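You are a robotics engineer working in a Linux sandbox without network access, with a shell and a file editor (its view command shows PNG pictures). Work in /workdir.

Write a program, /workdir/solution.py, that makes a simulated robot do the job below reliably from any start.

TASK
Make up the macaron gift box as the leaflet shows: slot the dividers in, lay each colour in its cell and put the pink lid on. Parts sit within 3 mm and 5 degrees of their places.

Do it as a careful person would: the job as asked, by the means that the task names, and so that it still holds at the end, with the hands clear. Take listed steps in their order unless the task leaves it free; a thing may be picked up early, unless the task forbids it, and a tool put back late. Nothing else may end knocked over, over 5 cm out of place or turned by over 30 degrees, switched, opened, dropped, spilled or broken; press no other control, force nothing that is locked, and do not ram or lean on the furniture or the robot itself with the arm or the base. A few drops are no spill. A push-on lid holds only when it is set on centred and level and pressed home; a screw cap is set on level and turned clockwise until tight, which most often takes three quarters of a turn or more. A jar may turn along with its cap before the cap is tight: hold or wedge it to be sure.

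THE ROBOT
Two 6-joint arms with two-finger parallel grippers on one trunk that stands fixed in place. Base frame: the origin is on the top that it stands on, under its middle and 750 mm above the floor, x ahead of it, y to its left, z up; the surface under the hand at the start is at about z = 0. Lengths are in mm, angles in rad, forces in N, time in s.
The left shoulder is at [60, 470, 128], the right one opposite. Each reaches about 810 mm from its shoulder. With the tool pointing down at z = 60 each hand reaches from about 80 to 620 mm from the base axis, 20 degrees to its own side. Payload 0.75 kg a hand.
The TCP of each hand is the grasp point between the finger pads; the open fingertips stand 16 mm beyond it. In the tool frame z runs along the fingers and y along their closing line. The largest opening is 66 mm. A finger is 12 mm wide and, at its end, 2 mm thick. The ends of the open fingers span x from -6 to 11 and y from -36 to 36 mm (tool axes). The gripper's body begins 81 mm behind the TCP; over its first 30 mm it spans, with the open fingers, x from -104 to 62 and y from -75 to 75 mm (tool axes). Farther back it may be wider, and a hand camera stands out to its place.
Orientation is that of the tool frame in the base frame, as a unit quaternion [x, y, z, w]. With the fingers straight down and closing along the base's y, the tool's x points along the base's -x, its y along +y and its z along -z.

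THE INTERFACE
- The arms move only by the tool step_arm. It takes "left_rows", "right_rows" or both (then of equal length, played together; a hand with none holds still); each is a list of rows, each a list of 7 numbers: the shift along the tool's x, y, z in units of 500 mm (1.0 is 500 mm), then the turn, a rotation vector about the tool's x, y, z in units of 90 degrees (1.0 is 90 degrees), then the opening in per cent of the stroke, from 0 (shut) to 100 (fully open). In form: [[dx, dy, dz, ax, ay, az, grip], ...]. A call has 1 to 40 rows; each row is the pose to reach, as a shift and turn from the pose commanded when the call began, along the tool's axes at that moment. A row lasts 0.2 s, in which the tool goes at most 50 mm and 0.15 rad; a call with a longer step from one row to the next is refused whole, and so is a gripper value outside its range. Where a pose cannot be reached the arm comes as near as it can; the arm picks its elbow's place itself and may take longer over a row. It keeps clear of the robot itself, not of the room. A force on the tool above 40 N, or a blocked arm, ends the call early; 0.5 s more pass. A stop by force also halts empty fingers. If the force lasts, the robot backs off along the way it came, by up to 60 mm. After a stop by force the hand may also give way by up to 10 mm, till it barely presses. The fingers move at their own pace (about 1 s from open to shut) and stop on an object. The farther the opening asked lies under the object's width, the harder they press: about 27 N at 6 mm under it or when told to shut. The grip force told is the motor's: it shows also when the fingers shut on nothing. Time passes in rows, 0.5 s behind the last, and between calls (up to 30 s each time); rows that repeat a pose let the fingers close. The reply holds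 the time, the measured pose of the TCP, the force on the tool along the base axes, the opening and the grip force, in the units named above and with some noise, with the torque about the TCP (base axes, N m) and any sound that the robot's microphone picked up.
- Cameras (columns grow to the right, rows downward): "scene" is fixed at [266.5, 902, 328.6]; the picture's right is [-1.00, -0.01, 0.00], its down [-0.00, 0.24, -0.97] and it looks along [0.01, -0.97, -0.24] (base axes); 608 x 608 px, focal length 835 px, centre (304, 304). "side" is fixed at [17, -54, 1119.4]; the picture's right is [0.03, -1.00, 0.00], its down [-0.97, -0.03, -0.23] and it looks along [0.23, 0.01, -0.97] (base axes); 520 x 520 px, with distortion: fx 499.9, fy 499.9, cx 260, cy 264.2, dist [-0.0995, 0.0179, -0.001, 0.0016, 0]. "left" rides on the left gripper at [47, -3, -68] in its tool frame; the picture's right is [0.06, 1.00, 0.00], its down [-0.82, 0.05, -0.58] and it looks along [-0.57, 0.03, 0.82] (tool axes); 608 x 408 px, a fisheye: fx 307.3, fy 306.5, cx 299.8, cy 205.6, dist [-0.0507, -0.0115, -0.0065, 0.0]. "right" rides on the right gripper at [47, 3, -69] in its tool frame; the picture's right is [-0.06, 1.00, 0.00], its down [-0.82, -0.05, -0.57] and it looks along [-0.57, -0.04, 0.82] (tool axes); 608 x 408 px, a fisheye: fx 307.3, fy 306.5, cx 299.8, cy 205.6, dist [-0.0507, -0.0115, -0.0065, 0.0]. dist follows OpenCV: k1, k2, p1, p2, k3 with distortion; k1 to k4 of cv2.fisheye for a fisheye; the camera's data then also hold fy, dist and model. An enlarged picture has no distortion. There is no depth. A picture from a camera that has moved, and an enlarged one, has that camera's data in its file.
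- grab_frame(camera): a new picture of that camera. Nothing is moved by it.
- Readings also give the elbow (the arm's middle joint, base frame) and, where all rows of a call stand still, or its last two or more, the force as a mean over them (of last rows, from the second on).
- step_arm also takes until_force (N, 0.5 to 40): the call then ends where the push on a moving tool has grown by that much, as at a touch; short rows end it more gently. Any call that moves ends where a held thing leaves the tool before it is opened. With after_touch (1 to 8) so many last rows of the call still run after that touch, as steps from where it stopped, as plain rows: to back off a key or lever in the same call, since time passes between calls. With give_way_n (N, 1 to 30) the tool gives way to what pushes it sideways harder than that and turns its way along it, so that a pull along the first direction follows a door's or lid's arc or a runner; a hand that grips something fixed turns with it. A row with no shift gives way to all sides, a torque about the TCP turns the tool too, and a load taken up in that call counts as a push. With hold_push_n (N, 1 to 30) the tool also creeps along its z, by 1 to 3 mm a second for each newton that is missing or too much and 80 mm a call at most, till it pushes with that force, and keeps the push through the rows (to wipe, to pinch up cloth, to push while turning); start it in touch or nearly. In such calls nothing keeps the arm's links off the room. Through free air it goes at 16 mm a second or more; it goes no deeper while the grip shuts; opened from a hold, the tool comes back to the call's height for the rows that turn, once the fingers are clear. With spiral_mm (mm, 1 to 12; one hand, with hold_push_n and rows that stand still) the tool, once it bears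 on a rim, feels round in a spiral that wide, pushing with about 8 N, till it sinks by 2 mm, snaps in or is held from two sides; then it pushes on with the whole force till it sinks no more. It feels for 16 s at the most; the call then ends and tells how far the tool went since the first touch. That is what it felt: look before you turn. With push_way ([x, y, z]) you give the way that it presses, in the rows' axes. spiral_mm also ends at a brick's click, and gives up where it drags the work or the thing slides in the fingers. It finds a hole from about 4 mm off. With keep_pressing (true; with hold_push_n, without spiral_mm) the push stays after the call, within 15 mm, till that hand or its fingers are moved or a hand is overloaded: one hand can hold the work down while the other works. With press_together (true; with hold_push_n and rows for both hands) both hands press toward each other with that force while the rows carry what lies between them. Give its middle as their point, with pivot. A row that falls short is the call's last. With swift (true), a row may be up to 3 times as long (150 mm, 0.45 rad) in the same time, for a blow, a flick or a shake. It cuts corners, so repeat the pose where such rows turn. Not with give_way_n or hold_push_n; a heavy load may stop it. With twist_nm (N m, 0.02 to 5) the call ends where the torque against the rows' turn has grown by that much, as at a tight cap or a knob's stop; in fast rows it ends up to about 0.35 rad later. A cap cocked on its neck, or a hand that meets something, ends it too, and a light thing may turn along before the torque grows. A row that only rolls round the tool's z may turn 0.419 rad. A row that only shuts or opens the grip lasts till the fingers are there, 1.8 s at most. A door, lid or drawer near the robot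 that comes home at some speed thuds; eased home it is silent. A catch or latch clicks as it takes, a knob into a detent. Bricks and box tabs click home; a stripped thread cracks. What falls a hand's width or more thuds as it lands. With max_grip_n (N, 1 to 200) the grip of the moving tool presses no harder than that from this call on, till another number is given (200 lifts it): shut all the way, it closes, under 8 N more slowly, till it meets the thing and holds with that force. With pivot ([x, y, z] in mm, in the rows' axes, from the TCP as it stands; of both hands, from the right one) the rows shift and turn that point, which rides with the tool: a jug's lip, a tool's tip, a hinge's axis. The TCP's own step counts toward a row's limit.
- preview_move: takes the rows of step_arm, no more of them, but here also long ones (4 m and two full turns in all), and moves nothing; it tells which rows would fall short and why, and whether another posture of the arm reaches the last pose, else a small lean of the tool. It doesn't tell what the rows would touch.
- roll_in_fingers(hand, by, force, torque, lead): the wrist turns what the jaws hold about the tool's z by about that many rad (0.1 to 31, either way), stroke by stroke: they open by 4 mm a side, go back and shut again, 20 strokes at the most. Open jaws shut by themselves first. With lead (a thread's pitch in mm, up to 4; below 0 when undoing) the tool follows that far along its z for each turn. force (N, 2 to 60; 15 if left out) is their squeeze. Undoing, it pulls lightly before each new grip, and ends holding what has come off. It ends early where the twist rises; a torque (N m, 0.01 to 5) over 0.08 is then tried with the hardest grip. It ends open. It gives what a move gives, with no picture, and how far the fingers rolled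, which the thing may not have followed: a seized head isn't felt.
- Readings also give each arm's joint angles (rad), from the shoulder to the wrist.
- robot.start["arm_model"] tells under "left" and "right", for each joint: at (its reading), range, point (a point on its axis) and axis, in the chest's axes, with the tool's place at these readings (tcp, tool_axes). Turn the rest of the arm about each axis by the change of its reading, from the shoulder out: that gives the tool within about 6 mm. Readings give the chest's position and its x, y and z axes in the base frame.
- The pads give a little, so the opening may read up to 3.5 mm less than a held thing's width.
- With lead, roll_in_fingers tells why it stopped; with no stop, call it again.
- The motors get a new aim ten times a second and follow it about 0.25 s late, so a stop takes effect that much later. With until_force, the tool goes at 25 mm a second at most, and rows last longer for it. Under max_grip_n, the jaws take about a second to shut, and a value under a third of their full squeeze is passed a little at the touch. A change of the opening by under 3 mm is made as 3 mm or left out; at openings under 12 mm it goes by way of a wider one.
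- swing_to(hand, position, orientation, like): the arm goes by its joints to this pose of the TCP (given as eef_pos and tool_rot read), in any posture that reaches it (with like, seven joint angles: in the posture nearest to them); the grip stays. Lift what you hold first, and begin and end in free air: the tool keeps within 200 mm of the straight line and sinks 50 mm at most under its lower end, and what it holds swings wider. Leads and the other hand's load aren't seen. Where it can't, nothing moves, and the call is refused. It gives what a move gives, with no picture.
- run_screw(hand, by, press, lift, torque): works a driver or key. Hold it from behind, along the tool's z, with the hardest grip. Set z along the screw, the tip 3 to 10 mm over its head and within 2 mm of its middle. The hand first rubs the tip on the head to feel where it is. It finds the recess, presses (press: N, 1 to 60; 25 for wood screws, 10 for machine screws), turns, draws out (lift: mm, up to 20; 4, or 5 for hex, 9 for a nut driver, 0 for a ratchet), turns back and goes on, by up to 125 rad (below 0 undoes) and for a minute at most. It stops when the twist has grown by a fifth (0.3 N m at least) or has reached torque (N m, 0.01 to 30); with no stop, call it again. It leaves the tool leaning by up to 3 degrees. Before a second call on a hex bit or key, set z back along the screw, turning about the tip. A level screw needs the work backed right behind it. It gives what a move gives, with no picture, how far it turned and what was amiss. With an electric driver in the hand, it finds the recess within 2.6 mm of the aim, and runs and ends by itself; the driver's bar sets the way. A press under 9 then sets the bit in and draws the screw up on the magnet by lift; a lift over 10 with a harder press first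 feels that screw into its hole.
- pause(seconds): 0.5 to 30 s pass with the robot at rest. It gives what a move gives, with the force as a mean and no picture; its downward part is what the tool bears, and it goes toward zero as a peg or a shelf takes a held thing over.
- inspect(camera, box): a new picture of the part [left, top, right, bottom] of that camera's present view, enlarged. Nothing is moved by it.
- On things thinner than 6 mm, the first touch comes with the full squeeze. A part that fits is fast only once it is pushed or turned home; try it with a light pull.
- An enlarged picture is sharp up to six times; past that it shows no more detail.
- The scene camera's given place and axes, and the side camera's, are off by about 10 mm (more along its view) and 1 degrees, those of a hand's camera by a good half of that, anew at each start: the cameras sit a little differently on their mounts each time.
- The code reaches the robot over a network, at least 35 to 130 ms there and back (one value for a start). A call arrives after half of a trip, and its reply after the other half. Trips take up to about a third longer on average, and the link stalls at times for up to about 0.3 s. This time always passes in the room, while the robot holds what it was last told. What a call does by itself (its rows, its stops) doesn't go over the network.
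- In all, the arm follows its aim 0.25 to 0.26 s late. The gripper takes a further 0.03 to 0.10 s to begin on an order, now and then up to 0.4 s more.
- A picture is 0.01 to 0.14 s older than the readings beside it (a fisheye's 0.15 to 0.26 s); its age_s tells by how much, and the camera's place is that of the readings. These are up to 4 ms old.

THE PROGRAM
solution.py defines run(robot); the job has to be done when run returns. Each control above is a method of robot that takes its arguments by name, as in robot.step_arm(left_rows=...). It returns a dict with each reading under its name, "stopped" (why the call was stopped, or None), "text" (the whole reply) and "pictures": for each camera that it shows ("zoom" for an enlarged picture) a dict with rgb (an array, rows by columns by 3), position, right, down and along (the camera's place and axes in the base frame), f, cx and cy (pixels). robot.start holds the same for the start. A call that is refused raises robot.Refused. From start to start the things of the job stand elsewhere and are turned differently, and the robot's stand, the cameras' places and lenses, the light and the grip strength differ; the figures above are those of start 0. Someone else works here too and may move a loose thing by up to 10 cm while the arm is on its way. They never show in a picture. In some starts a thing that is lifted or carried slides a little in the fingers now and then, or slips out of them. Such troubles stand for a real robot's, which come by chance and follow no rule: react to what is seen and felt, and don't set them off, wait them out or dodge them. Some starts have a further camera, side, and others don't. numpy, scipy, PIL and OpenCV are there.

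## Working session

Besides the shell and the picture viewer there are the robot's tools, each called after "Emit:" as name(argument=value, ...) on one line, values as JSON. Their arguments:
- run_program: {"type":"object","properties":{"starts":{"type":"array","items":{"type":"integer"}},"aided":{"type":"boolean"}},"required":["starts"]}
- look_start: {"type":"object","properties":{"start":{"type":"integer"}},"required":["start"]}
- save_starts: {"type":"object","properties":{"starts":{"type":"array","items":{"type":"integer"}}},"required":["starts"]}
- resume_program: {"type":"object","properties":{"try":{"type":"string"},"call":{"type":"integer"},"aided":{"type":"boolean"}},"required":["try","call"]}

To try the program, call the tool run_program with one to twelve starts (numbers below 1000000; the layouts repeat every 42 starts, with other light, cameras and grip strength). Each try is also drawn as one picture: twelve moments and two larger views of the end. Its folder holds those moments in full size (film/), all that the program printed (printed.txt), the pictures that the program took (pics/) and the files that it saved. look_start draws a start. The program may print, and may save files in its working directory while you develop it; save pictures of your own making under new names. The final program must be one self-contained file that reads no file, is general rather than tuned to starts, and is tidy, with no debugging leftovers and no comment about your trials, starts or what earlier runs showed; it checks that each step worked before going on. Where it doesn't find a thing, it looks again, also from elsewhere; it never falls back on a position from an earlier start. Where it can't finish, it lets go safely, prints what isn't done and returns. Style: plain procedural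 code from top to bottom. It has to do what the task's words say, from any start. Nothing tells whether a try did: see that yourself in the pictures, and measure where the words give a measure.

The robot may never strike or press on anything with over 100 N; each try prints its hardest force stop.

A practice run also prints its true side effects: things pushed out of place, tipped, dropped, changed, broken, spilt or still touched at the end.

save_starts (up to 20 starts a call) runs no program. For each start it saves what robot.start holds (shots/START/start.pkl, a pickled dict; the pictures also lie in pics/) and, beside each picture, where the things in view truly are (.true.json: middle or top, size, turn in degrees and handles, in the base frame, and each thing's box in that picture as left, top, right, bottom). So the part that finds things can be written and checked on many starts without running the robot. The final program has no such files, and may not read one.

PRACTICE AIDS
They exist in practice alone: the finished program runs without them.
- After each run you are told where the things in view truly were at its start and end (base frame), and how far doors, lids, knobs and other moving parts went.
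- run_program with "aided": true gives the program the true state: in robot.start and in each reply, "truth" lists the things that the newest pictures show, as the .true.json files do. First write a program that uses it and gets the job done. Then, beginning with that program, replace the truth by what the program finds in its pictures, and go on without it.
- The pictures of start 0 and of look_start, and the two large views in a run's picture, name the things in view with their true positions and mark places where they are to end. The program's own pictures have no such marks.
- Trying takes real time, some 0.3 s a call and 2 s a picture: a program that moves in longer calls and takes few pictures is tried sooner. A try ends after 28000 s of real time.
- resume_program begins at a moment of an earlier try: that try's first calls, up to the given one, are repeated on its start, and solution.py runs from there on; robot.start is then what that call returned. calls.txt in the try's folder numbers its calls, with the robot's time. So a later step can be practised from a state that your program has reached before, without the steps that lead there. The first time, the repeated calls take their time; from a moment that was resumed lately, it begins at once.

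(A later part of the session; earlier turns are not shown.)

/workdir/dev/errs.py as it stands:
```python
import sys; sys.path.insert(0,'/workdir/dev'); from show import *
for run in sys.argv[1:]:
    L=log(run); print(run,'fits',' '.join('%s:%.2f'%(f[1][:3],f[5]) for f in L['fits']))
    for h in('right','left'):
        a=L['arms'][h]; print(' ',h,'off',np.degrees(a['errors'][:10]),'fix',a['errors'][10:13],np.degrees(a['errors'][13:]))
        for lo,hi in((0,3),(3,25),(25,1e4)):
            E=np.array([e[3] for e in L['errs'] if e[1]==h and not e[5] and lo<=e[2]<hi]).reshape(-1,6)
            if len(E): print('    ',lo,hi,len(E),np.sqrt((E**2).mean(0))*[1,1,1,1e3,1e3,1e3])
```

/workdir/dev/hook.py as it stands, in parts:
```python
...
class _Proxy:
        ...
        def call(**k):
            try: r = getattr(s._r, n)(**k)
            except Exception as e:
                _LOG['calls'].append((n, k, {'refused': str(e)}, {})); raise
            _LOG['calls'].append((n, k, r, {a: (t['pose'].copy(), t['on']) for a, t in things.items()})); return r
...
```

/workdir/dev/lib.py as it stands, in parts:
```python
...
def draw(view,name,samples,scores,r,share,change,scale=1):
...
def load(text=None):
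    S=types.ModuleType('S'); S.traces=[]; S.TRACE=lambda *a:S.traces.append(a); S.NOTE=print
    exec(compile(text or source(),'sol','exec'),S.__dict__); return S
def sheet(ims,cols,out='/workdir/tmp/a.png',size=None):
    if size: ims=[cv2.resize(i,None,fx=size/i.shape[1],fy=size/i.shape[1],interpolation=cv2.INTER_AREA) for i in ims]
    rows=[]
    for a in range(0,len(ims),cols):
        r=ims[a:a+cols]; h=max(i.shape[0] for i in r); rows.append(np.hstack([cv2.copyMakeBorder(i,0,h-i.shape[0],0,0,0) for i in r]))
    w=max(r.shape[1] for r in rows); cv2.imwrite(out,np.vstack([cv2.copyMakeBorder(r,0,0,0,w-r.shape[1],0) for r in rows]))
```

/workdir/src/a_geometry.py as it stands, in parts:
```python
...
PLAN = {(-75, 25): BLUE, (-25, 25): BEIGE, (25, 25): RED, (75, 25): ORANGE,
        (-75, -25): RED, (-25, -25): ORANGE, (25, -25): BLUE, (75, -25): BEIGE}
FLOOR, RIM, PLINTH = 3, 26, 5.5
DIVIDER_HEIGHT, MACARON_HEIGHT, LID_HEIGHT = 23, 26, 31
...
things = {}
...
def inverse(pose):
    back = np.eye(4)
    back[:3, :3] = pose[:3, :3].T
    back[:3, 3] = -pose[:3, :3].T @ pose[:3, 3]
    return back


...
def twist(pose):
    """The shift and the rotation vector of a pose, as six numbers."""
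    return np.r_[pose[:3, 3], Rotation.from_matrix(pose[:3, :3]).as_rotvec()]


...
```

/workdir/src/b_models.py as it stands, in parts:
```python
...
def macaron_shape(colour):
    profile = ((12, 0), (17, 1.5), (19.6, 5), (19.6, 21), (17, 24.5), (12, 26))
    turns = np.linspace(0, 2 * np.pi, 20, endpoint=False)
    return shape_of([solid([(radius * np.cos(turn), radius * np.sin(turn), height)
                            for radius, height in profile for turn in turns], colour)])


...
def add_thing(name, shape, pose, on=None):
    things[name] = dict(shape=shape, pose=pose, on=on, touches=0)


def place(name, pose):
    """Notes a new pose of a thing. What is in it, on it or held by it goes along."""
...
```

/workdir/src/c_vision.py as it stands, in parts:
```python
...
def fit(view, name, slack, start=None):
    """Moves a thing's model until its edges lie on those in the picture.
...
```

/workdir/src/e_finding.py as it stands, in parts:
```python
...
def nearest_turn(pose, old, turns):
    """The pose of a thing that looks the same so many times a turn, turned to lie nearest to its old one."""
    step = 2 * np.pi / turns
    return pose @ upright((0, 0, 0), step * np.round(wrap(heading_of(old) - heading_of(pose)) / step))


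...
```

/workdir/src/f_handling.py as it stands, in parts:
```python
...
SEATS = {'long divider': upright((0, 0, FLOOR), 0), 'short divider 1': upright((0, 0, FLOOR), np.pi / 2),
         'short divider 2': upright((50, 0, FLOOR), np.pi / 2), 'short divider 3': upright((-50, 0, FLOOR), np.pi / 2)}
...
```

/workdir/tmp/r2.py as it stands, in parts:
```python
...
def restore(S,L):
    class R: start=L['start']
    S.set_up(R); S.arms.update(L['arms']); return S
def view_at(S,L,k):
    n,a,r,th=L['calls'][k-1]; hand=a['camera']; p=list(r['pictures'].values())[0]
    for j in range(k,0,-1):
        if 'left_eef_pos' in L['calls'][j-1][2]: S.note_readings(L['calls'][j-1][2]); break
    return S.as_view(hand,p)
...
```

```bash
cd /workdir; tail -n +12 runs/013_start0/notes.txt | cut -c1-110; echo; tail -n +12 runs/013_start1/notes.txt | cut -c1-110; python3 dev/errs.py 013_start0 013_start1 | grep -v fits
```

```text
[55] carry [ 1.04 -0.14  0.66  0.01 -0.16  0.08] 2.3
[66] refine right long divider 0.97 [ 0.13 -0.75  0.02 -1.57 -0.03 -0.  ]
[72] take long divider 0.8 [-0.9  -0.3   0.09]
[78] refine right box 1.0 [ 0.28 -1.19 -0.27 -0.04  0.11 -0.22]
[79] watch box 1.0 [-0.41  2.15 -0.61 -0.09  0.27  0.24]
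[79] refine left long divider 1.0 [-0.55 -0.16  0.34 -0.07 -0.04 -0.14]
[80] carry [-0.68  0.66  0.71 -0.09  0.17  0.01] 0.8
[81] carry [-0.23 -0.1   1.9   0.14 -0.09  0.19] 0.8
[82] carry [-1.09  0.4  -1.76  0.27 -0.1  -0.25] 0.8
[83] watch box 0.98 [ 3.45  2.64 -0.8  -0.08  0.22 -0.06]
[83] refine left long divider 0.95 [ 4.14 -0.2  -0.12 -0.13 -0.12  0.29]
[84] carry [-0.84 -0.63  2.17 -0.31  0.03 -0.23] 0.8
[85] watch box 1.0 [ 3.6   3.14 -0.92 -0.06  0.21 -0.27]
[85] refine left long divider 0.95 [-0.38 -0.16  0.46 -0.04  0.45  0.95]
[86] carry [-1.32 -1.02  5.88 -0.34  0.61  0.38] 0.8
[87] watch box 0.99 [ 3.79  3.27 -0.82 -0.08  0.21 -0.29]
[87] refine left long divider 0.86 [-0.29 -0.01  0.35 -0.06 -0.09  0.6 ]
[87] again [2.13 0.33]
[90] refine right box 0.95 [ 2.55 -0.12  0.06 -0.06 -0.05 -0.55]
[91] watch box 0.99 [ 1.42  2.57 -0.74 -0.08  0.27  0.05]
[91] refine left long divider 0.99 [-1.58 -0.16 -0.81 -0.08 -0.51 -0.09]
[92] carry [ 0.33  0.39  1.16 -0.12 -0.04  0.25] 0.8
[93] carry [ 0.71  0.5   1.87 -0.09  0.19  0.23] 0.8
[94] carry [-0.33  1.23 -0.56  0.13 -0.06 -0.13] 0.8
[95] watch box 0.99 [ 4.35  2.53 -1.25  0.06  0.27 -0.23]
[95] refine left long divider 0.95 [ 3.14 -0.74  0.52 -0.33 -0.06  0.12]
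[96] carry [-0.67  0.18  2.52  0.03  0.07 -0.05] 0.8
[97] watch box 0.98 [ 4.39  2.59 -1.26  0.05  0.27 -0.12]
[97] refine left long divider 0.91 [-0.37 -0.36 -0.01 -0.4   0.47  0.9 ]
[98] carry [-1.19 -1.24  5.93 -0.5   0.45  0.28] 0.8
[99] watch box 0.99 [ 5.33  2.83 -1.01 -0.04  0.2  -0.24]
[99] refine left long divider 0.87 [-0.44  0.17  0.45  0.2   0.07  0.71]
[99] again [2.28 0.48]
[102] refine right box 0.94 [ 2.7  -0.19 -0.07 -0.06  0.08 -0.79]
[103] watch box 0.98 [ 2.83  2.16 -0.82  0.01  0.15  0.32]
[103] refine left long divider 0.98 [-1.4  -0.34 -0.95 -0.07 -0.56 -0.2 ]
[104] carry [-0.75 -0.73  0.   -0.13  0.23 -0.24] 0.8
[105] carry [ 0.16  0.02  0.05 -0.02 -0.03 -0.02] 0.8
[106] carry [ 0.19  0.64 -2.48  0.2   0.06  0.09] 0.8
[107] watch box 0.99 [ 5.68  2.4  -0.63  0.05  0.26  0.25]
[107] refine left long divider 0.94 [ 3.62 -0.38 -0.04 -0.16 -0.14 -0.06]
[108] carry [ 0.56  0.58  1.93  0.04  0.02 -0.13] 0.8
[109] watch box 0.97 [ 5.67  2.19 -0.61 -0.01  0.24  0.27]
[109] refine left long divider 0.9 [-0.68 -0.2   0.43  0.03  0.33  0.73]
[114] watch box 0.99 [ 5.76  2.31 -0.49 -0.06  0.23  0.28]
[114] refine left long divider 0.96 [-0.42 -0.15  0.01 -0.49  0.13  0.3 ]
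[114] left at [1.69 0.03]
[121] refine right short divider 1 0.95 [ 0.11 -0.68 -0.06 -1.27  0.02  0.01]
[126] take short divider 1 0.8 [ 0.31 -0.59  0.21]
[132] refine right box 0.94 [ 0.06 -0.36 -0.01  0.37  0.08 -0.04]
[133] watch box 0.72 [ 0.4   1.57 -0.66 -0.39 -0.09  0.19]
[133] refine left short divider 1 0.97 [-0.75  0.03 -0.15  0.02 -0.45 -0.05]
[134] carry [ 0.14 -0.81  0.06 -0.04 -0.08 -0.14] 0.8
[135] carry [ 1.85 -0.19 -1.59 -0.09 -0.16  0.05] 0.8
[136] carry [ 2.57 -2.63  6.14 -0.52 -0.64 -0.02] 0.8
[137] watch box 0.77 [ 2.37  0.42 -0.93 -0.33 -0.15  0.59]
[137] refine left short divider 1 0.94 [ 3.57  0.26  1.65 -0.01 -0.85 -0.53]
[137] again [20.57 23.09]
[140] refine right box 0.93 [ 1.97 -1.11  0.44  0.18  0.13  0.39]
[141] watch box 0.73 [ 0.24  1.79 -1.32 -0.45 -0.27  0.17]
[141] refine left short divider 1 0.95 [-3.41  0.03 -0.9   0.05 -0.71 -0.03]
[143] refine right box 0.94 [ 0.14  0.22 -0.2   0.08 -0.08  0.01]
[144] watch box 0.71 [ 0.24  1.66 -1.1  -0.52 -0.23  0.18]
[144] refine left short divider 1 0.99 [-0.06  0.07  0.05  0.04  0.06 -0.04]
[145] carry [-0.26 -0.77  1.36 -0.21 -0.06  0.07] 0.8
[146] carry [ 0.42  0.05 -0.38 -0.08  0.01  0.24] 0.8
[147] carry [ 1.41 -2.01  4.84 -0.34 -0.65  0.03] 0.8
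[148] watch box 0.76 [ 2.16  0.31 -1.53 -0.48 -0.25  0.62]
[148] refine left short divider 1 0.94 [ 4.13  0.31  1.72  0.15 -2.02 -0.43]
[148] again [18.35 22.88]
[151] refine right box 0.93 [ 1.79 -1.46  0.32  0.04 -0.01  0.51]
[152] watch box 0.73 [ 0.37  1.78 -1.45 -0.58 -0.28  0.12]
[152] refine left short divider 1 0.95 [-3.6   0.   -0.52 -0.01 -0.53 -0.09]
[153] carry [ 2.06 -1.42  0.54 -0.26 -0.26  0.04] 0.8
[154] carry [ 0.6   0.01 -0.61  0.04 -0.05  0.11] 0.8
[155] carry [-0.23 -2.12  5.54 -0.33 -0.72 -0.3 ] 0.8
[156] watch box 0.78 [ 2.53 -1.63 -2.08 -0.59 -0.32  0.36]
[156] refine left short divider 1 0.92 [ 5.93  0.34  1.83  0.19 -1.56 -0.05]
[156] again [19.53 23.37]
[159] refine right box 0.9 [ 1.97 -2.84 -0.22  0.15  0.32  0.18]
[160] watch box 0.76 [-0.04  1.63 -1.74 -0.56 -0.58  0.12]
[160] refine left short divider 1 0.96 [-5.71 -0.14 -0.75 -0.09 -0.49  0.11]
[162] refine right box 0.91 [ 0.08 -0.03  0.11 -0.13 -0.06 -0.  ]
[163] watch box 0.76 [-0.09  1.59 -1.82 -0.46 -0.49  0.12]
[163] refine left short divider 1 0.98 [-0.26 -0.19 -0.36 -0.07  0.15  0.2 ]
[164] carry [-0.01 -0.9   1.15 -0.13 -0.38  0.06] 0.8
[165] carry [ 0.72  0.37 -0.48  0.01  0.18  0.04] 0.8
[166] carry [ 2.19 -0.88  6.09 -0.59 -0.88 -0.1 ] 0.8
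[167] watch box 0.75 [ 0.6   1.1  -2.13 -0.34 -0.48  0.38]
[167] refine left short divider 1 0.98 [ 2.16  0.23  0.79  0.15 -0.91 -0.38]
[167] again [19.39 22.43]
[173] watch box 0.75 [ 0.82  1.23 -1.85 -0.45 -0.53  0.42]
[173] refine left short divider 1 0 [-0.  0.  0. -0. -0.  0.]
[173] left at [37.57 40.17]
[173] cpu 70

[60] carry [ 0.58  1.44  2.39  0.14 -0.28  0.13] 2.0
[71] refine right long divider 0.97 [ 1.1  -0.76  0.06 -0.61 -0.03 -0.02]
[76] take long divider 0.8 [0.82 0.73 0.35]
[82] refine right box 1.0 [ 0.85 -0.08 -0.01 -0.07  0.14 -0.15]
[83] watch box 1.0 [-2.21 -1.   -0.63  0.28 -0.49  0.07]
[83] refine left long divider 0.98 [-1.83 -0.21  0.43 -0.08 -0.3  -0.15]
[85] refine right box 1.0 [-0.03 -0.14 -0.03 -0.02 -0.07  0.02]
[86] watch box 0.99 [-2.24 -0.88 -0.65  0.29 -0.44  0.02]
[86] refine left long divider 0.99 [ 0.02 -0.21 -0.   -0.05 -0.04 -0.13]
[87] carry [-0.6  -0.29  0.8  -0.31  0.29  0.09] 0.8
[88] carry [ 0.47 -0.01  0.76 -0.01  0.02  0.1 ] 0.8
[89] carry [-0.34  0.25 -1.25  0.1   0.01 -0.08] 0.8
[90] watch box 0.99 [ 0.64  0.18 -0.53  0.31 -0.29 -0.06]
[90] refine left long divider 0.94 [ 3.13 -0.33  0.18 -0.19 -0.14  0.27]
[91] carry [-0.32 -0.82  2.48 -0.17  0.02  0.22] 0.8
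[92] watch box 0.99 [ 0.63  0.33 -0.66  0.29 -0.28  0.01]
[92] refine left long divider 0.95 [-0.89  0.22  0.1   0.23  0.42  0.64]
[93] carry [-1.34 -0.97  5.97 -0.38  0.51  0.26] 0.8
[94] watch box 1.0 [ 0.57  0.34 -0.64  0.28 -0.3  -0.  ]
[94] refine left long divider 0.96 [ 0.19  0.38  0.05  0.46 -0.02  0.66]
[94] again [1.86 0.17]
[97] refine right box 1.0 [ 2.68 -0.27 -0.09 -0.02 -0.04 -0.62]
[98] watch box 0.99 [-1.94 -0.55 -0.22  0.31 -0.3   0.09]
[98] refine left long divider 1.0 [-2.04 -0.3  -0.31 -0.05 -0.44 -0.21]
[99] carry [-0.3   1.25  1.2   0.13 -0.09 -0.17] 0.8
[100] carry [ 1.35 -0.25  1.04  0.03  0.04  0.07] 0.8
[101] carry [-0.2  -0.51 -0.29 -0.1   0.17 -0.01] 0.8
[102] watch box 0.99 [ 0.44  1.   -0.29  0.29 -0.3   0.23]
[102] refine left long divider 0.97 [ 2.16 -0.07  0.3   0.08 -0.01  0.11]
[103] carry [-0.51 -0.66  2.77 -0.24  0.09  0.02] 0.8
[104] watch box 0.99 [ 0.87  1.19 -0.36  0.31 -0.31 -0.02]
[104] refine left long divider 0.94 [ 0.43 -0.08  0.02 -0.02  0.19  0.51]
[105] carry [-0.1  -0.95  6.09 -0.38  0.3   0.3 ] 0.8
[106] watch box 0.99 [ 0.85  1.17 -0.38  0.31 -0.3  -0.02]
[106] refine left long divider 0.92 [ 0.07  0.32  0.09  0.48 -0.06  0.2 ]
[106] again [1.59 0.76]
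[109] refine right box 0.99 [ 2.07  0.06  0.14 -0.01 -0.03 -0.29]
[110] watch box 0.99 [-1.69 -0.35 -0.57  0.35 -0.29  0.13]
[110] refine left long divider 0.99 [-2.48 -0.25 -0.37 -0.07 -0.18 -0.19]
[111] carry [-0.12  0.27  1.94 -0.18  0.2   0.01] 0.8
[112] carry [ 1.62 -0.45  1.95  0.13 -0.07  0.16] 0.8
[113] carry [-0.49  0.01  0.49  0.17 -0.31 -0.26] 0.8
[114] watch box 0.99 [ 0.93  0.62 -0.53  0.29 -0.3  -0.01]
[114] refine left long divider 0.96 [ 2.8  -0.14  0.19 -0.08  0.06  0.27]
[115] carry [-0.73  0.56  2.52 -0.19  0.16  0.04] 0.8
[116] watch box 0.99 [ 2.07 -0.43 -0.11  0.22 -0.34 -0.03]
[116] refine left long divider 0.96 [ 0.28 -0.12 -0.25 -0.1   0.13  0.52]
[121] watch box 0.99 [ 1.14 -0.06  0.07  0.25 -0.21 -0.15]
[121] refine left long divider 0.97 [-0.1  -0.05  0.03 -0.12  0.09  0.18]
[121] left at [1.46 0.14]
[128] refine right short divider 1 0.84 [ 3.43 -0.74  0.02 -1.65  0.    0.32]
[133] take short divider 1 0.8 [0.5 0.9 1.5]
[139] refine right box 0.93 [ 0.23  0.01  0.27  0.21  0.09 -0.06]
[140] watch box 0.72 [-1.88 -1.04 -0.66 -0.05 -0.53 -0.  ]
[140] refine left short divider 1 0.97 [-2.24 -0.06 -0.51  0.01  1.   -0.  ]
[142] refine right box 0.93 [-0.05  0.07 -0.13  0.21  0.12  0.04]
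[143] watch box 0.73 [-1.54 -1.34 -0.21 -0.33 -0.79 -0.01]
[143] refine left short divider 1 0.94 [-0.34 -0.09  0.25 -0.02 -0.22  0.05]
[144] carry [ 0.43 -1.03  1.17 -0.24 -0.4  -0.19] 0.8
[145] carry [ 0.88 -0.03  0.32  0.04 -0.03 -0.21] 0.8
[146] carry [-0.65 -1.64  0.41  0.12 -0.12 -0.22] 0.8
[147] watch box 0.76 [ 0.82 -3.01 -0.31 -0.32 -0.81 -0.06]
[147] refine left short divider 1 0.86 [ 4.99  0.34  0.59  0.14 -0.46 -0.23]
[148] carry [ 1.16 -1.68  2.79  0.02 -0.29 -0.11] 0.8
[149] watch box 0.77 [ 1.04 -2.8  -0.12 -0.32 -0.67 -0.15]
[149] refine left short divider 1 0.48 [ 3.82  0.16  0.62  0.04  0.01 -0.05]
[150] carry [ 1.42 -1.8   6.21 -0.17 -0.43 -0.12] 0.8
[151] watch box 0.76 [ 1.13 -2.6  -0.17 -0.3  -0.68 -0.14]
[151] refine left short divider 1 0.44 [ 3.4   0.14  0.58  0.02  0.56 -0.09]
[151] again [0.85 1.57]
[154] refine right box 0.93 [ 1.7  -2.48  0.22  0.07 -0.15 -0.03]
[155] watch box 0.72 [-1.32 -1.18 -0.34 -0.39 -0.58  0.09]
[155] refine left short divider 1 0.99 [-4.71 -0.03 -0.47  0.01  0.37 -0.06]
[156] carry [ 0.36 -1.17  2.02 -0.17  0.07 -0.28] 0.8
[157] carry [ 1.03 -1.74  0.18  0.09  0.11  0.02] 0.8
[158] carry [ 1.84 -3.41  5.84 -0.28 -0.91 -0.3 ] 0.8
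[159] watch box 0.75 [ 1.72 -1.62 -0.74 -0.33 -0.55  0.2 ]
[159] refine left short divider 1 0.94 [ 4.61  0.53  1.91  0.24 -1.5  -0.24]
[159] again [19.77 23.86]
[162] refine right box 0.93 [ 2.93 -0.9   0.13  0.1   0.05  0.15]
[163] watch box 0.71 [-1.99 -0.93 -0.64 -0.47 -0.66 -0.1 ]
[163] refine left short divider 1 0.97 [-4.1  -0.1  -1.18  0.03 -0.04  0.03]
[165] refine right box 0.92 [ 0.17  0.14 -0.19  0.07 -0.03 -0.  ]
[166] watch box 0.72 [-2.1  -1.23 -0.57 -0.54 -0.65 -0.08]
[166] refine left short divider 1 0.96 [-0.1  -0.08  0.12 -0.01 -0.12  0.01]
[167] carry [-1.09  0.2  -0.33 -0.32 -0.34  0.14] 0.8
[168] carry [-0.4  -1.5   0.3  -0.04 -0.15  0.29] 0.8
[169] carry [-0.74 -0.08 -0.44  0.1  -0.15  0.11] 0.8
[170] watch box 0.77 [-0.63 -4.23 -0.32 -0.56 -0.67 -0.02]
[170] refine left short divider 1 0.82 [ 4.42  0.11 -0.24 -0.06 -0.27 -0.13]
[171] carry [ 0.65 -0.79  2.33 -0.24 -0.45 -0.16] 0.8
[172] watch box 0.77 [-0.18 -3.37 -0.33 -0.56 -0.67 -0.05]
[172] refine left short divider 1 0.6 [ 2.64  0.11  0.41  0.07  0.44 -0.05]
[177] watch box 0.77 [-0.22 -3.47 -0.41 -0.55 -0.68 -0.04]
[177] refine left short divider 1 0.82 [-0.08 -0.02  0.05 -0.02  0.03  0.  ]
[177] left at [1.33 1.29]
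[184] refine right short divider 2 0.87 [ 2.64 -0.4   0.02 -0.74  0.01  0.33]
[189] take short divider 2 0.8 [-0.13  0.03  1.57]
[195] refine right box 0.93 [ 0.13 -0.44 -0.07  0.01  0.06  0.05]
[196] watch box 0.75 [-1.35 -1.28 -0.5   0.04 -0.1   0.02]
[196] refine left short divider 2 1.0 [-0.34  0.03  0.01 -0.06  1.3  -0.12]
[197] carry [ 0.36 -0.01 -0.67 -0.06 -0.04  0.17] 0.8
[198] carry [ 1.34  0.26 -1.41 -0.06 -0.05  0.32] 0.8
[199] carry [ 0.26 -0.63  1.18 -0.24 -0.01 -0.22] 0.8
[200] watch box 0.78 [ 0.18 -4.18 -0.76  0.09 -0.1  -0.38]
[200] refine left short divider 2 0.87 [ 3.98  0.02 -1.48 -0.07  3.35  0.02]
[201] carry [ 2.33 -1.46  3.82 -0.51 -0.18 -0.03] 0.8
[202] watch box 0.78 [ 0.28 -3.65 -0.83  0.09 -0.12 -0.25]
[202] refine left short divider 2 0.43 [ 1.9   0.06 -0.29  0.01  0.23 -0.16]
[203] carry [ 3.18 -1.59  6.87 -0.54 -0.5  -0.05] 0.8
[204] watch box 0.8 [ 0.53 -3.5  -0.87  0.08 -0.12 -0.11]
[204] refine left short divider 2 0.46 [ 1.43  0.05 -0.03 -0.02  0.13 -0.15]
[204] again [1.44 2.29]
[207] refine right box 0.91 [ 2.25 -2.52  0.26  0.51 -0.05 -0.16]
[208] watch box 0.77 [-1.25 -1.14 -1.07 -0.4  -0.25  0.06]
[208] refine left short divider 2 1.0 [-5.63  0.04 -1.01  0.01 -0.03 -0.1 ]
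[210] refine right box 0.92 [-0.09 -0.35  0.23  0.03 -0.03 -0.08]
[211] watch box 0.76 [-1.09 -1.11 -1.51 -0.46 -0.22  0.12]
[211] refine left short divider 2 1.0 [ 0.19  0.    0.47 -0.05 -0.08 -0.05]
[212] carry [ 0.96 -0.93  1.32 -0.43 -0.22 -0.13] 0.8
[213] carry [ 1.47  0.06 -0.18 -0.03 -0.19  0.01] 0.8
[214] carry [ 2.2  -3.16  7.21 -0.4  -0.62 -0.13] 0.8
[215] watch box 0.76 [ 1.83 -2.38 -1.66 -0.36 -0.06 -0.28]
[215] refine left short divider 2 0.95 [ 6.23  0.58  2.17  0.11 -1.08 -0.06]
[215] again [22.01 24.88]
[218] refine right box 0.88 [ 3.14 -1.58  0.03  0.46  0.03 -0.39]
[219] watch box 0.79 [-1.04 -1.38 -0.94 -0.93 -0.3   0.15]
[219] refine left short divider 2 1.0 [-6.18  0.01 -1.74 -0.05 -0.27 -0.15]
[221] refine right box 0.87 [ 0.14  0.11 -0.04  0.15  0.    0.08]
[222] watch box 0.78 [-1.19 -1.54 -0.96 -1.09 -0.34  0.08]
[222] refine left short divider 2 0.98 [-0.11  0.02  0.05 -0.08 -0.15 -0.09]
[223] carry [-0.61  0.55 -0.03  0.16 -0.02  0.13] 0.8
[224] carry [ 0.57  0.06 -0.88  0.   -0.02  0.37] 0.8
[225] carry [ 1.33 -2.54  6.1  -0.63 -0.9  -0.11] 0.8
[226] watch box 0.76 [ 2.04 -3.27 -1.24 -1.02 -0.33 -0.49]
[226] refine left short divider 2 0.92 [ 6.45  0.5   2.2   0.11 -1.63  0.06]
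[226] again [20.25 24.55]
[229] refine right box 0.86 [ 2.73 -2.18  0.21  0.02 -0.05 -0.64]
[230] watch box 0.79 [-0.88 -1.52 -1.19 -1.13 -0.32  0.21]
[230] refine left short divider 2 0.97 [-6.24 -0.   -1.22 -0.04  0.06 -0.12]
[232] refine right box 0.87 [-0.02  0.1   0.02 -0.15  0.02  0.05]
[233] watch box 0.78 [-0.86 -1.57 -1.16 -0.97 -0.32  0.19]
[233] refine left short divider 2 0.98 [ 0.2   0.04 -0.02 -0.05  0.18 -0.12]
[234] carry [ 1.72 -1.3   1.02 -0.36  0.02  0.26] 0.8
[235] carry [ 0.56  0.26 -1.65  0.11 -0.04  0.21] 0.8
[236] carry [-0.13  0.17 -0.7  -0.07 -0.08 -0.26] 0.8
[237] watch box 0.83 [-0.7  -4.18 -1.22 -0.99 -0.34 -0.19]
[237] refine left short divider 2 0.93 [ 1.85 -0.02 -0.11 -0.1  -0.65 -0.03]
[238] carry [ 1.88 -0.2   2.76 -0.33 -0.53 -0.09] 0.8
[239] watch box 0.82 [-1.06 -1.58 -1.19 -1.   -0.36  0.19]
[239] refine left short divider 2 0.68 [ 0.06  0.09  0.64  0.04 -0.68 -0.39]
[240] carry [ 2.   -0.52  6.42 -0.24 -0.73 -0.14] 0.8
[241] watch box 0.82 [-1.03 -1.49 -1.31 -1.   -0.35  0.21]
[241] refine left short divider 2 0.56 [ 0.08  0.06 -0.03  0.03 -0.23 -0.37]
[241] again [0.57 2.2 ]
[247] watch box 0.76 [-1.13 -1.43 -1.23 -0.96 -0.35  0.24]
[247] refine left short divider 2 0 [-0.  0. -0. -0.  0.  0.]
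[247] left at [35.23 36.81]
[247] cpu 86
  right off [ 1.01  0.42 -0.05 -2.61  1.41  1.26  0.38  0.07 -0.06 -0.3 ] fix [-0.01  0.81 -0.15] [0.03 0.27 0.01]
     0 3 4 [0.52 0.44 0.7  2.87 1.95 3.42]
     3 25 14 [0.57 0.58 1.32 3.64 3.13 3.15]
     25 10000.0 34 [0.9  0.85 1.21 2.64 2.43 2.62]
  left off [ 1.95  0.8  -0.27 -4.48  0.68 -2.89  0.1  -0.25  0.01 -0.14] fix [-0.36  0.46 -0.09] [0.1  0.2  0.03]
     3 25 4 [0.73 0.48 1.36 2.31 1.84 3.35]
     25 10000.0 11 [0.83 0.88 1.92 2.61 4.44 3.14]
  right off [-1.07 -0.73  0.73  2.41  0.94  3.18 -0.3   0.26  0.01 -0.19] fix [ 0.08  0.44 -0.21] [-0.02  0.21  0.03]
     0 3 8 [0.46 0.49 1.41 3.05 2.91 3.12]
     3 25 21 [0.8  0.98 1.17 2.81 2.87 2.79]
     25 10000.0 44 [0.91 0.96 1.61 3.7  3.26 2.22]
  left off [-0.19 -0.05  0.2   0.72  0.85 -2.28  0.01 -0.03 -0.03  0.06] fix [-0.25  0.05  0.06] [0.16 0.27 0.02]
     3 25 7 [0.64 1.05 1.26 2.68 2.31 3.38]
     25 10000.0 11 [1.57 1.18 2.18 4.23 3.62 2.06]
```

```bash
cd /workdir && cat > tmp/z2.py <<'E'
import sys; sys.path.insert(0,'/workdir/dev'); from show import *
# z2.py scale cols pad name run:call...   upright crops round a thing's fit
A=sys.argv; k,cols,pad=map(int,A[1:4]); ims=[]; Ls={}
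for rc in A[5:]:
    run,c=rc.split(':'); L=Ls.setdefault(run,None) or log(run); Ls[run]=L
    f=[f for f in L['fits'] if f[0]==int(c) and A[4] in f[1]][-1]; P=f[2]['pixels']; lo=np.maximum(P.min(0)-pad,0).astype(int); hi=(P.max(0)+pad).astype(int)
    im=pic(L,int(c))['rgb'][lo[1]:hi[1],lo[0]:hi[0],::-1][::-1,::-1]; im=cv2.resize(im,None,fx=k,fy=k,interpolation=cv2.INTER_CUBIC); cv2.putText(im,rc,(4,20),0,.7,(0,255,255),2); ims.append(im)
sheet(ims,cols)
E
python3 tmp/z2.py 4 2 22 short 013_start0:137 013_start0:156 013_start1:215 013_start1:170
```

```text
(no output)
```

View /workdir/tmp/a.png

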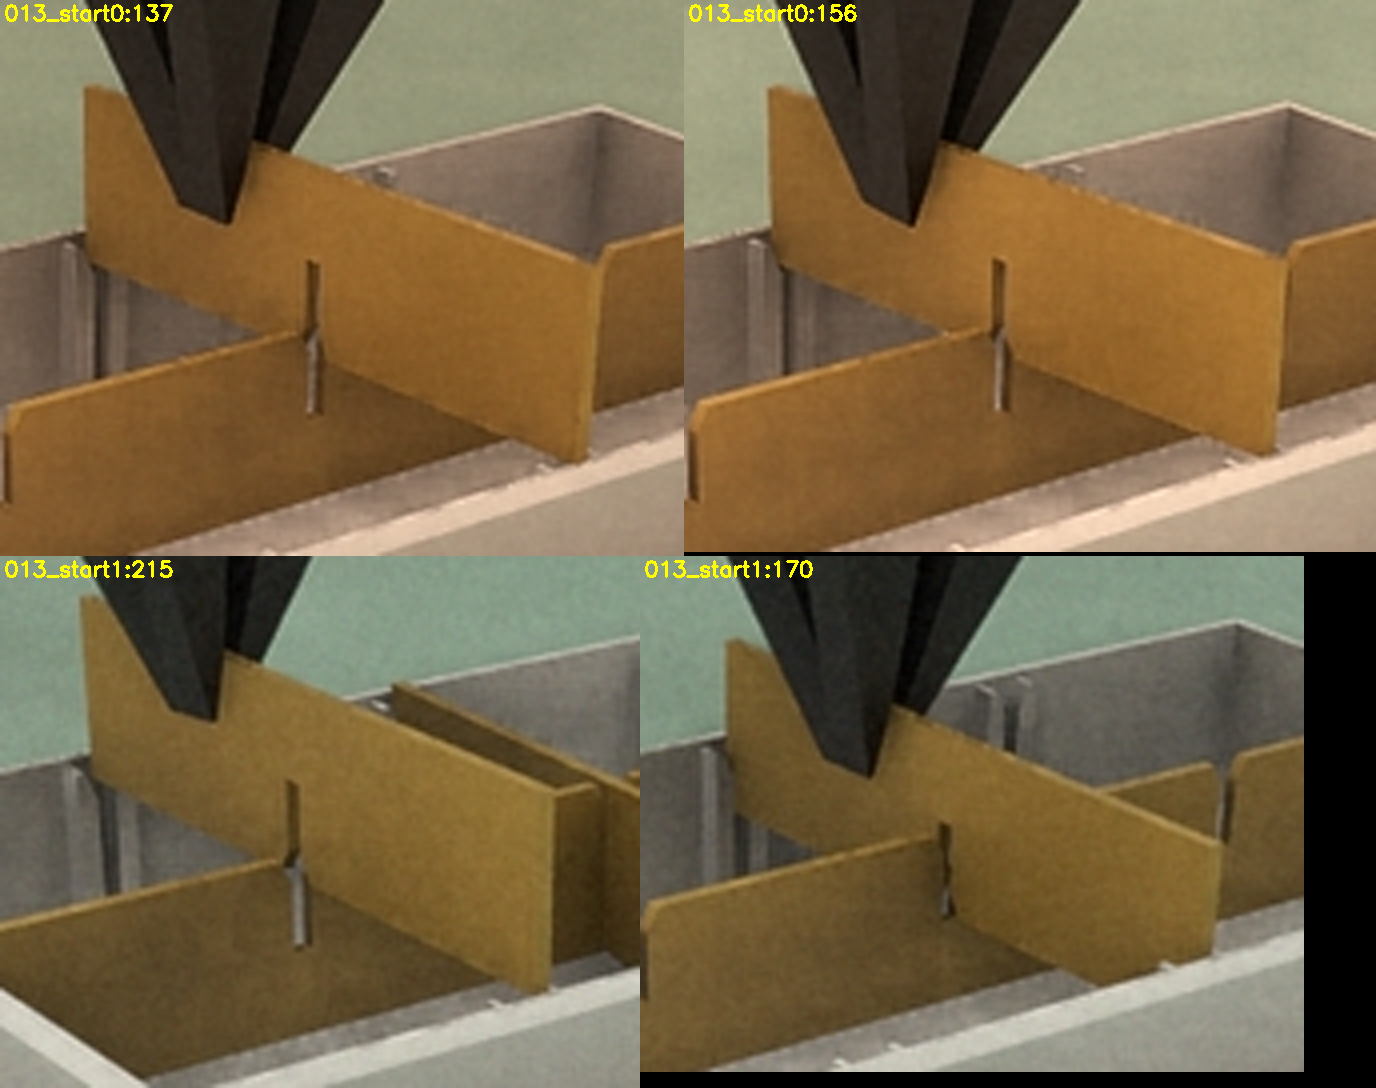

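```bash
cd /workdir && python3 - <<'E'
import sys; sys.path.insert(0,'/workdir/tmp'); from ed import *
sub('a_geometry.py',"FLOOR, RIM, PLINTH = 3, 26, 5.5","FLOOR, RIM, PLINTH = 4, 26, 5.5")
E
cat > tmp/r3.py <<'E'
import sys; sys.path.insert(0,'/workdir/tmp'); from r2 import *
def state(S,L,k):
    for n,(p,on) in L['calls'][k-1][3].items():
        if n not in S.things: S.add_thing(n,S.macaron_shape(S.PLAN[eval(n[8:])]),p)
        S.things[n].update(pose=p,on=on)
    return view_at(S,L,k)
if __name__=='__main__':
  for run,ks in (('013_start1',(121,177,196,237,241)),('013_start0',(114,133))):
    L=log(run); S=restore(load(),L)
    for k in ks:
        v=state(S,L,k)
        kids=[n for n in S.things if 'divider' in n and S.things[n]['on'] in('box',None)]
        for n in kids:
            w=S.inverse(S.things['box']['pose'])@S.things[n]['pose']; S.things[n].update(on='box',pose=S.things['box']['pose']@S.nearest_turn(S.SEATS[n],w,2))
        p,s=S.fit(v,'box',(12,12,12,.03,.03,.04)); S.place('box',p); print(run,k,'box',round(s,2))
        for n in kids:
            q,s=S.fit(v,n,(1,.05,2,.001,.02,.0005)); print('    ',n,round(s,2),S.twist(S.inverse(S.things[n]['pose'])@q)*(1,1,1,57,57,57))
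  sheet([draw(*t,scale=2)[250:900,100:1150] for t in S.traces[-2:]],2)
E
python3 tmp/r3.py
```

```text
013_start1 121 box 0.98
     long divider 0.94 [-0.44  0.    0.01 -0.01  0.03  0.  ]
013_start1 177 box 0.97
     long divider 0.94 [-0.07 -0.    0.02 -0.01  0.02  0.  ]
     short divider 1 0.75 [ 0.36  0.   -0.07 -0.    0.15 -0.  ]
013_start1 196 box 0.95
     long divider 0.92 [-0.08 -0.    0.01 -0.01  0.01  0.  ]
     short divider 1 0.24 [ 0.13  0.   -0.02 -0.    0.45 -0.  ]
013_start1 237 box 0.96
     long divider 0.91 [-0.06 -0.   -0.13 -0.01  0.    0.  ]
     short divider 1 0.68 [ 0.59  0.   -0.   -0.    0.14 -0.  ]
013_start1 241 box 0.96
     long divider 0.9 [-0.01 -0.   -0.12 -0.01  0.01  0.  ]
     short divider 1 0.72 [ 0.41  0.    0.04 -0.    0.05 -0.  ]
013_start0 114 box 0.98
     long divider 0.95 [-0.14  0.    0.   -0.01  0.04  0.01]
013_start0 133 box 0.96
     long divider 0.88 [-0.11 -0.    0.04 -0.02  0.04  0.01]
```

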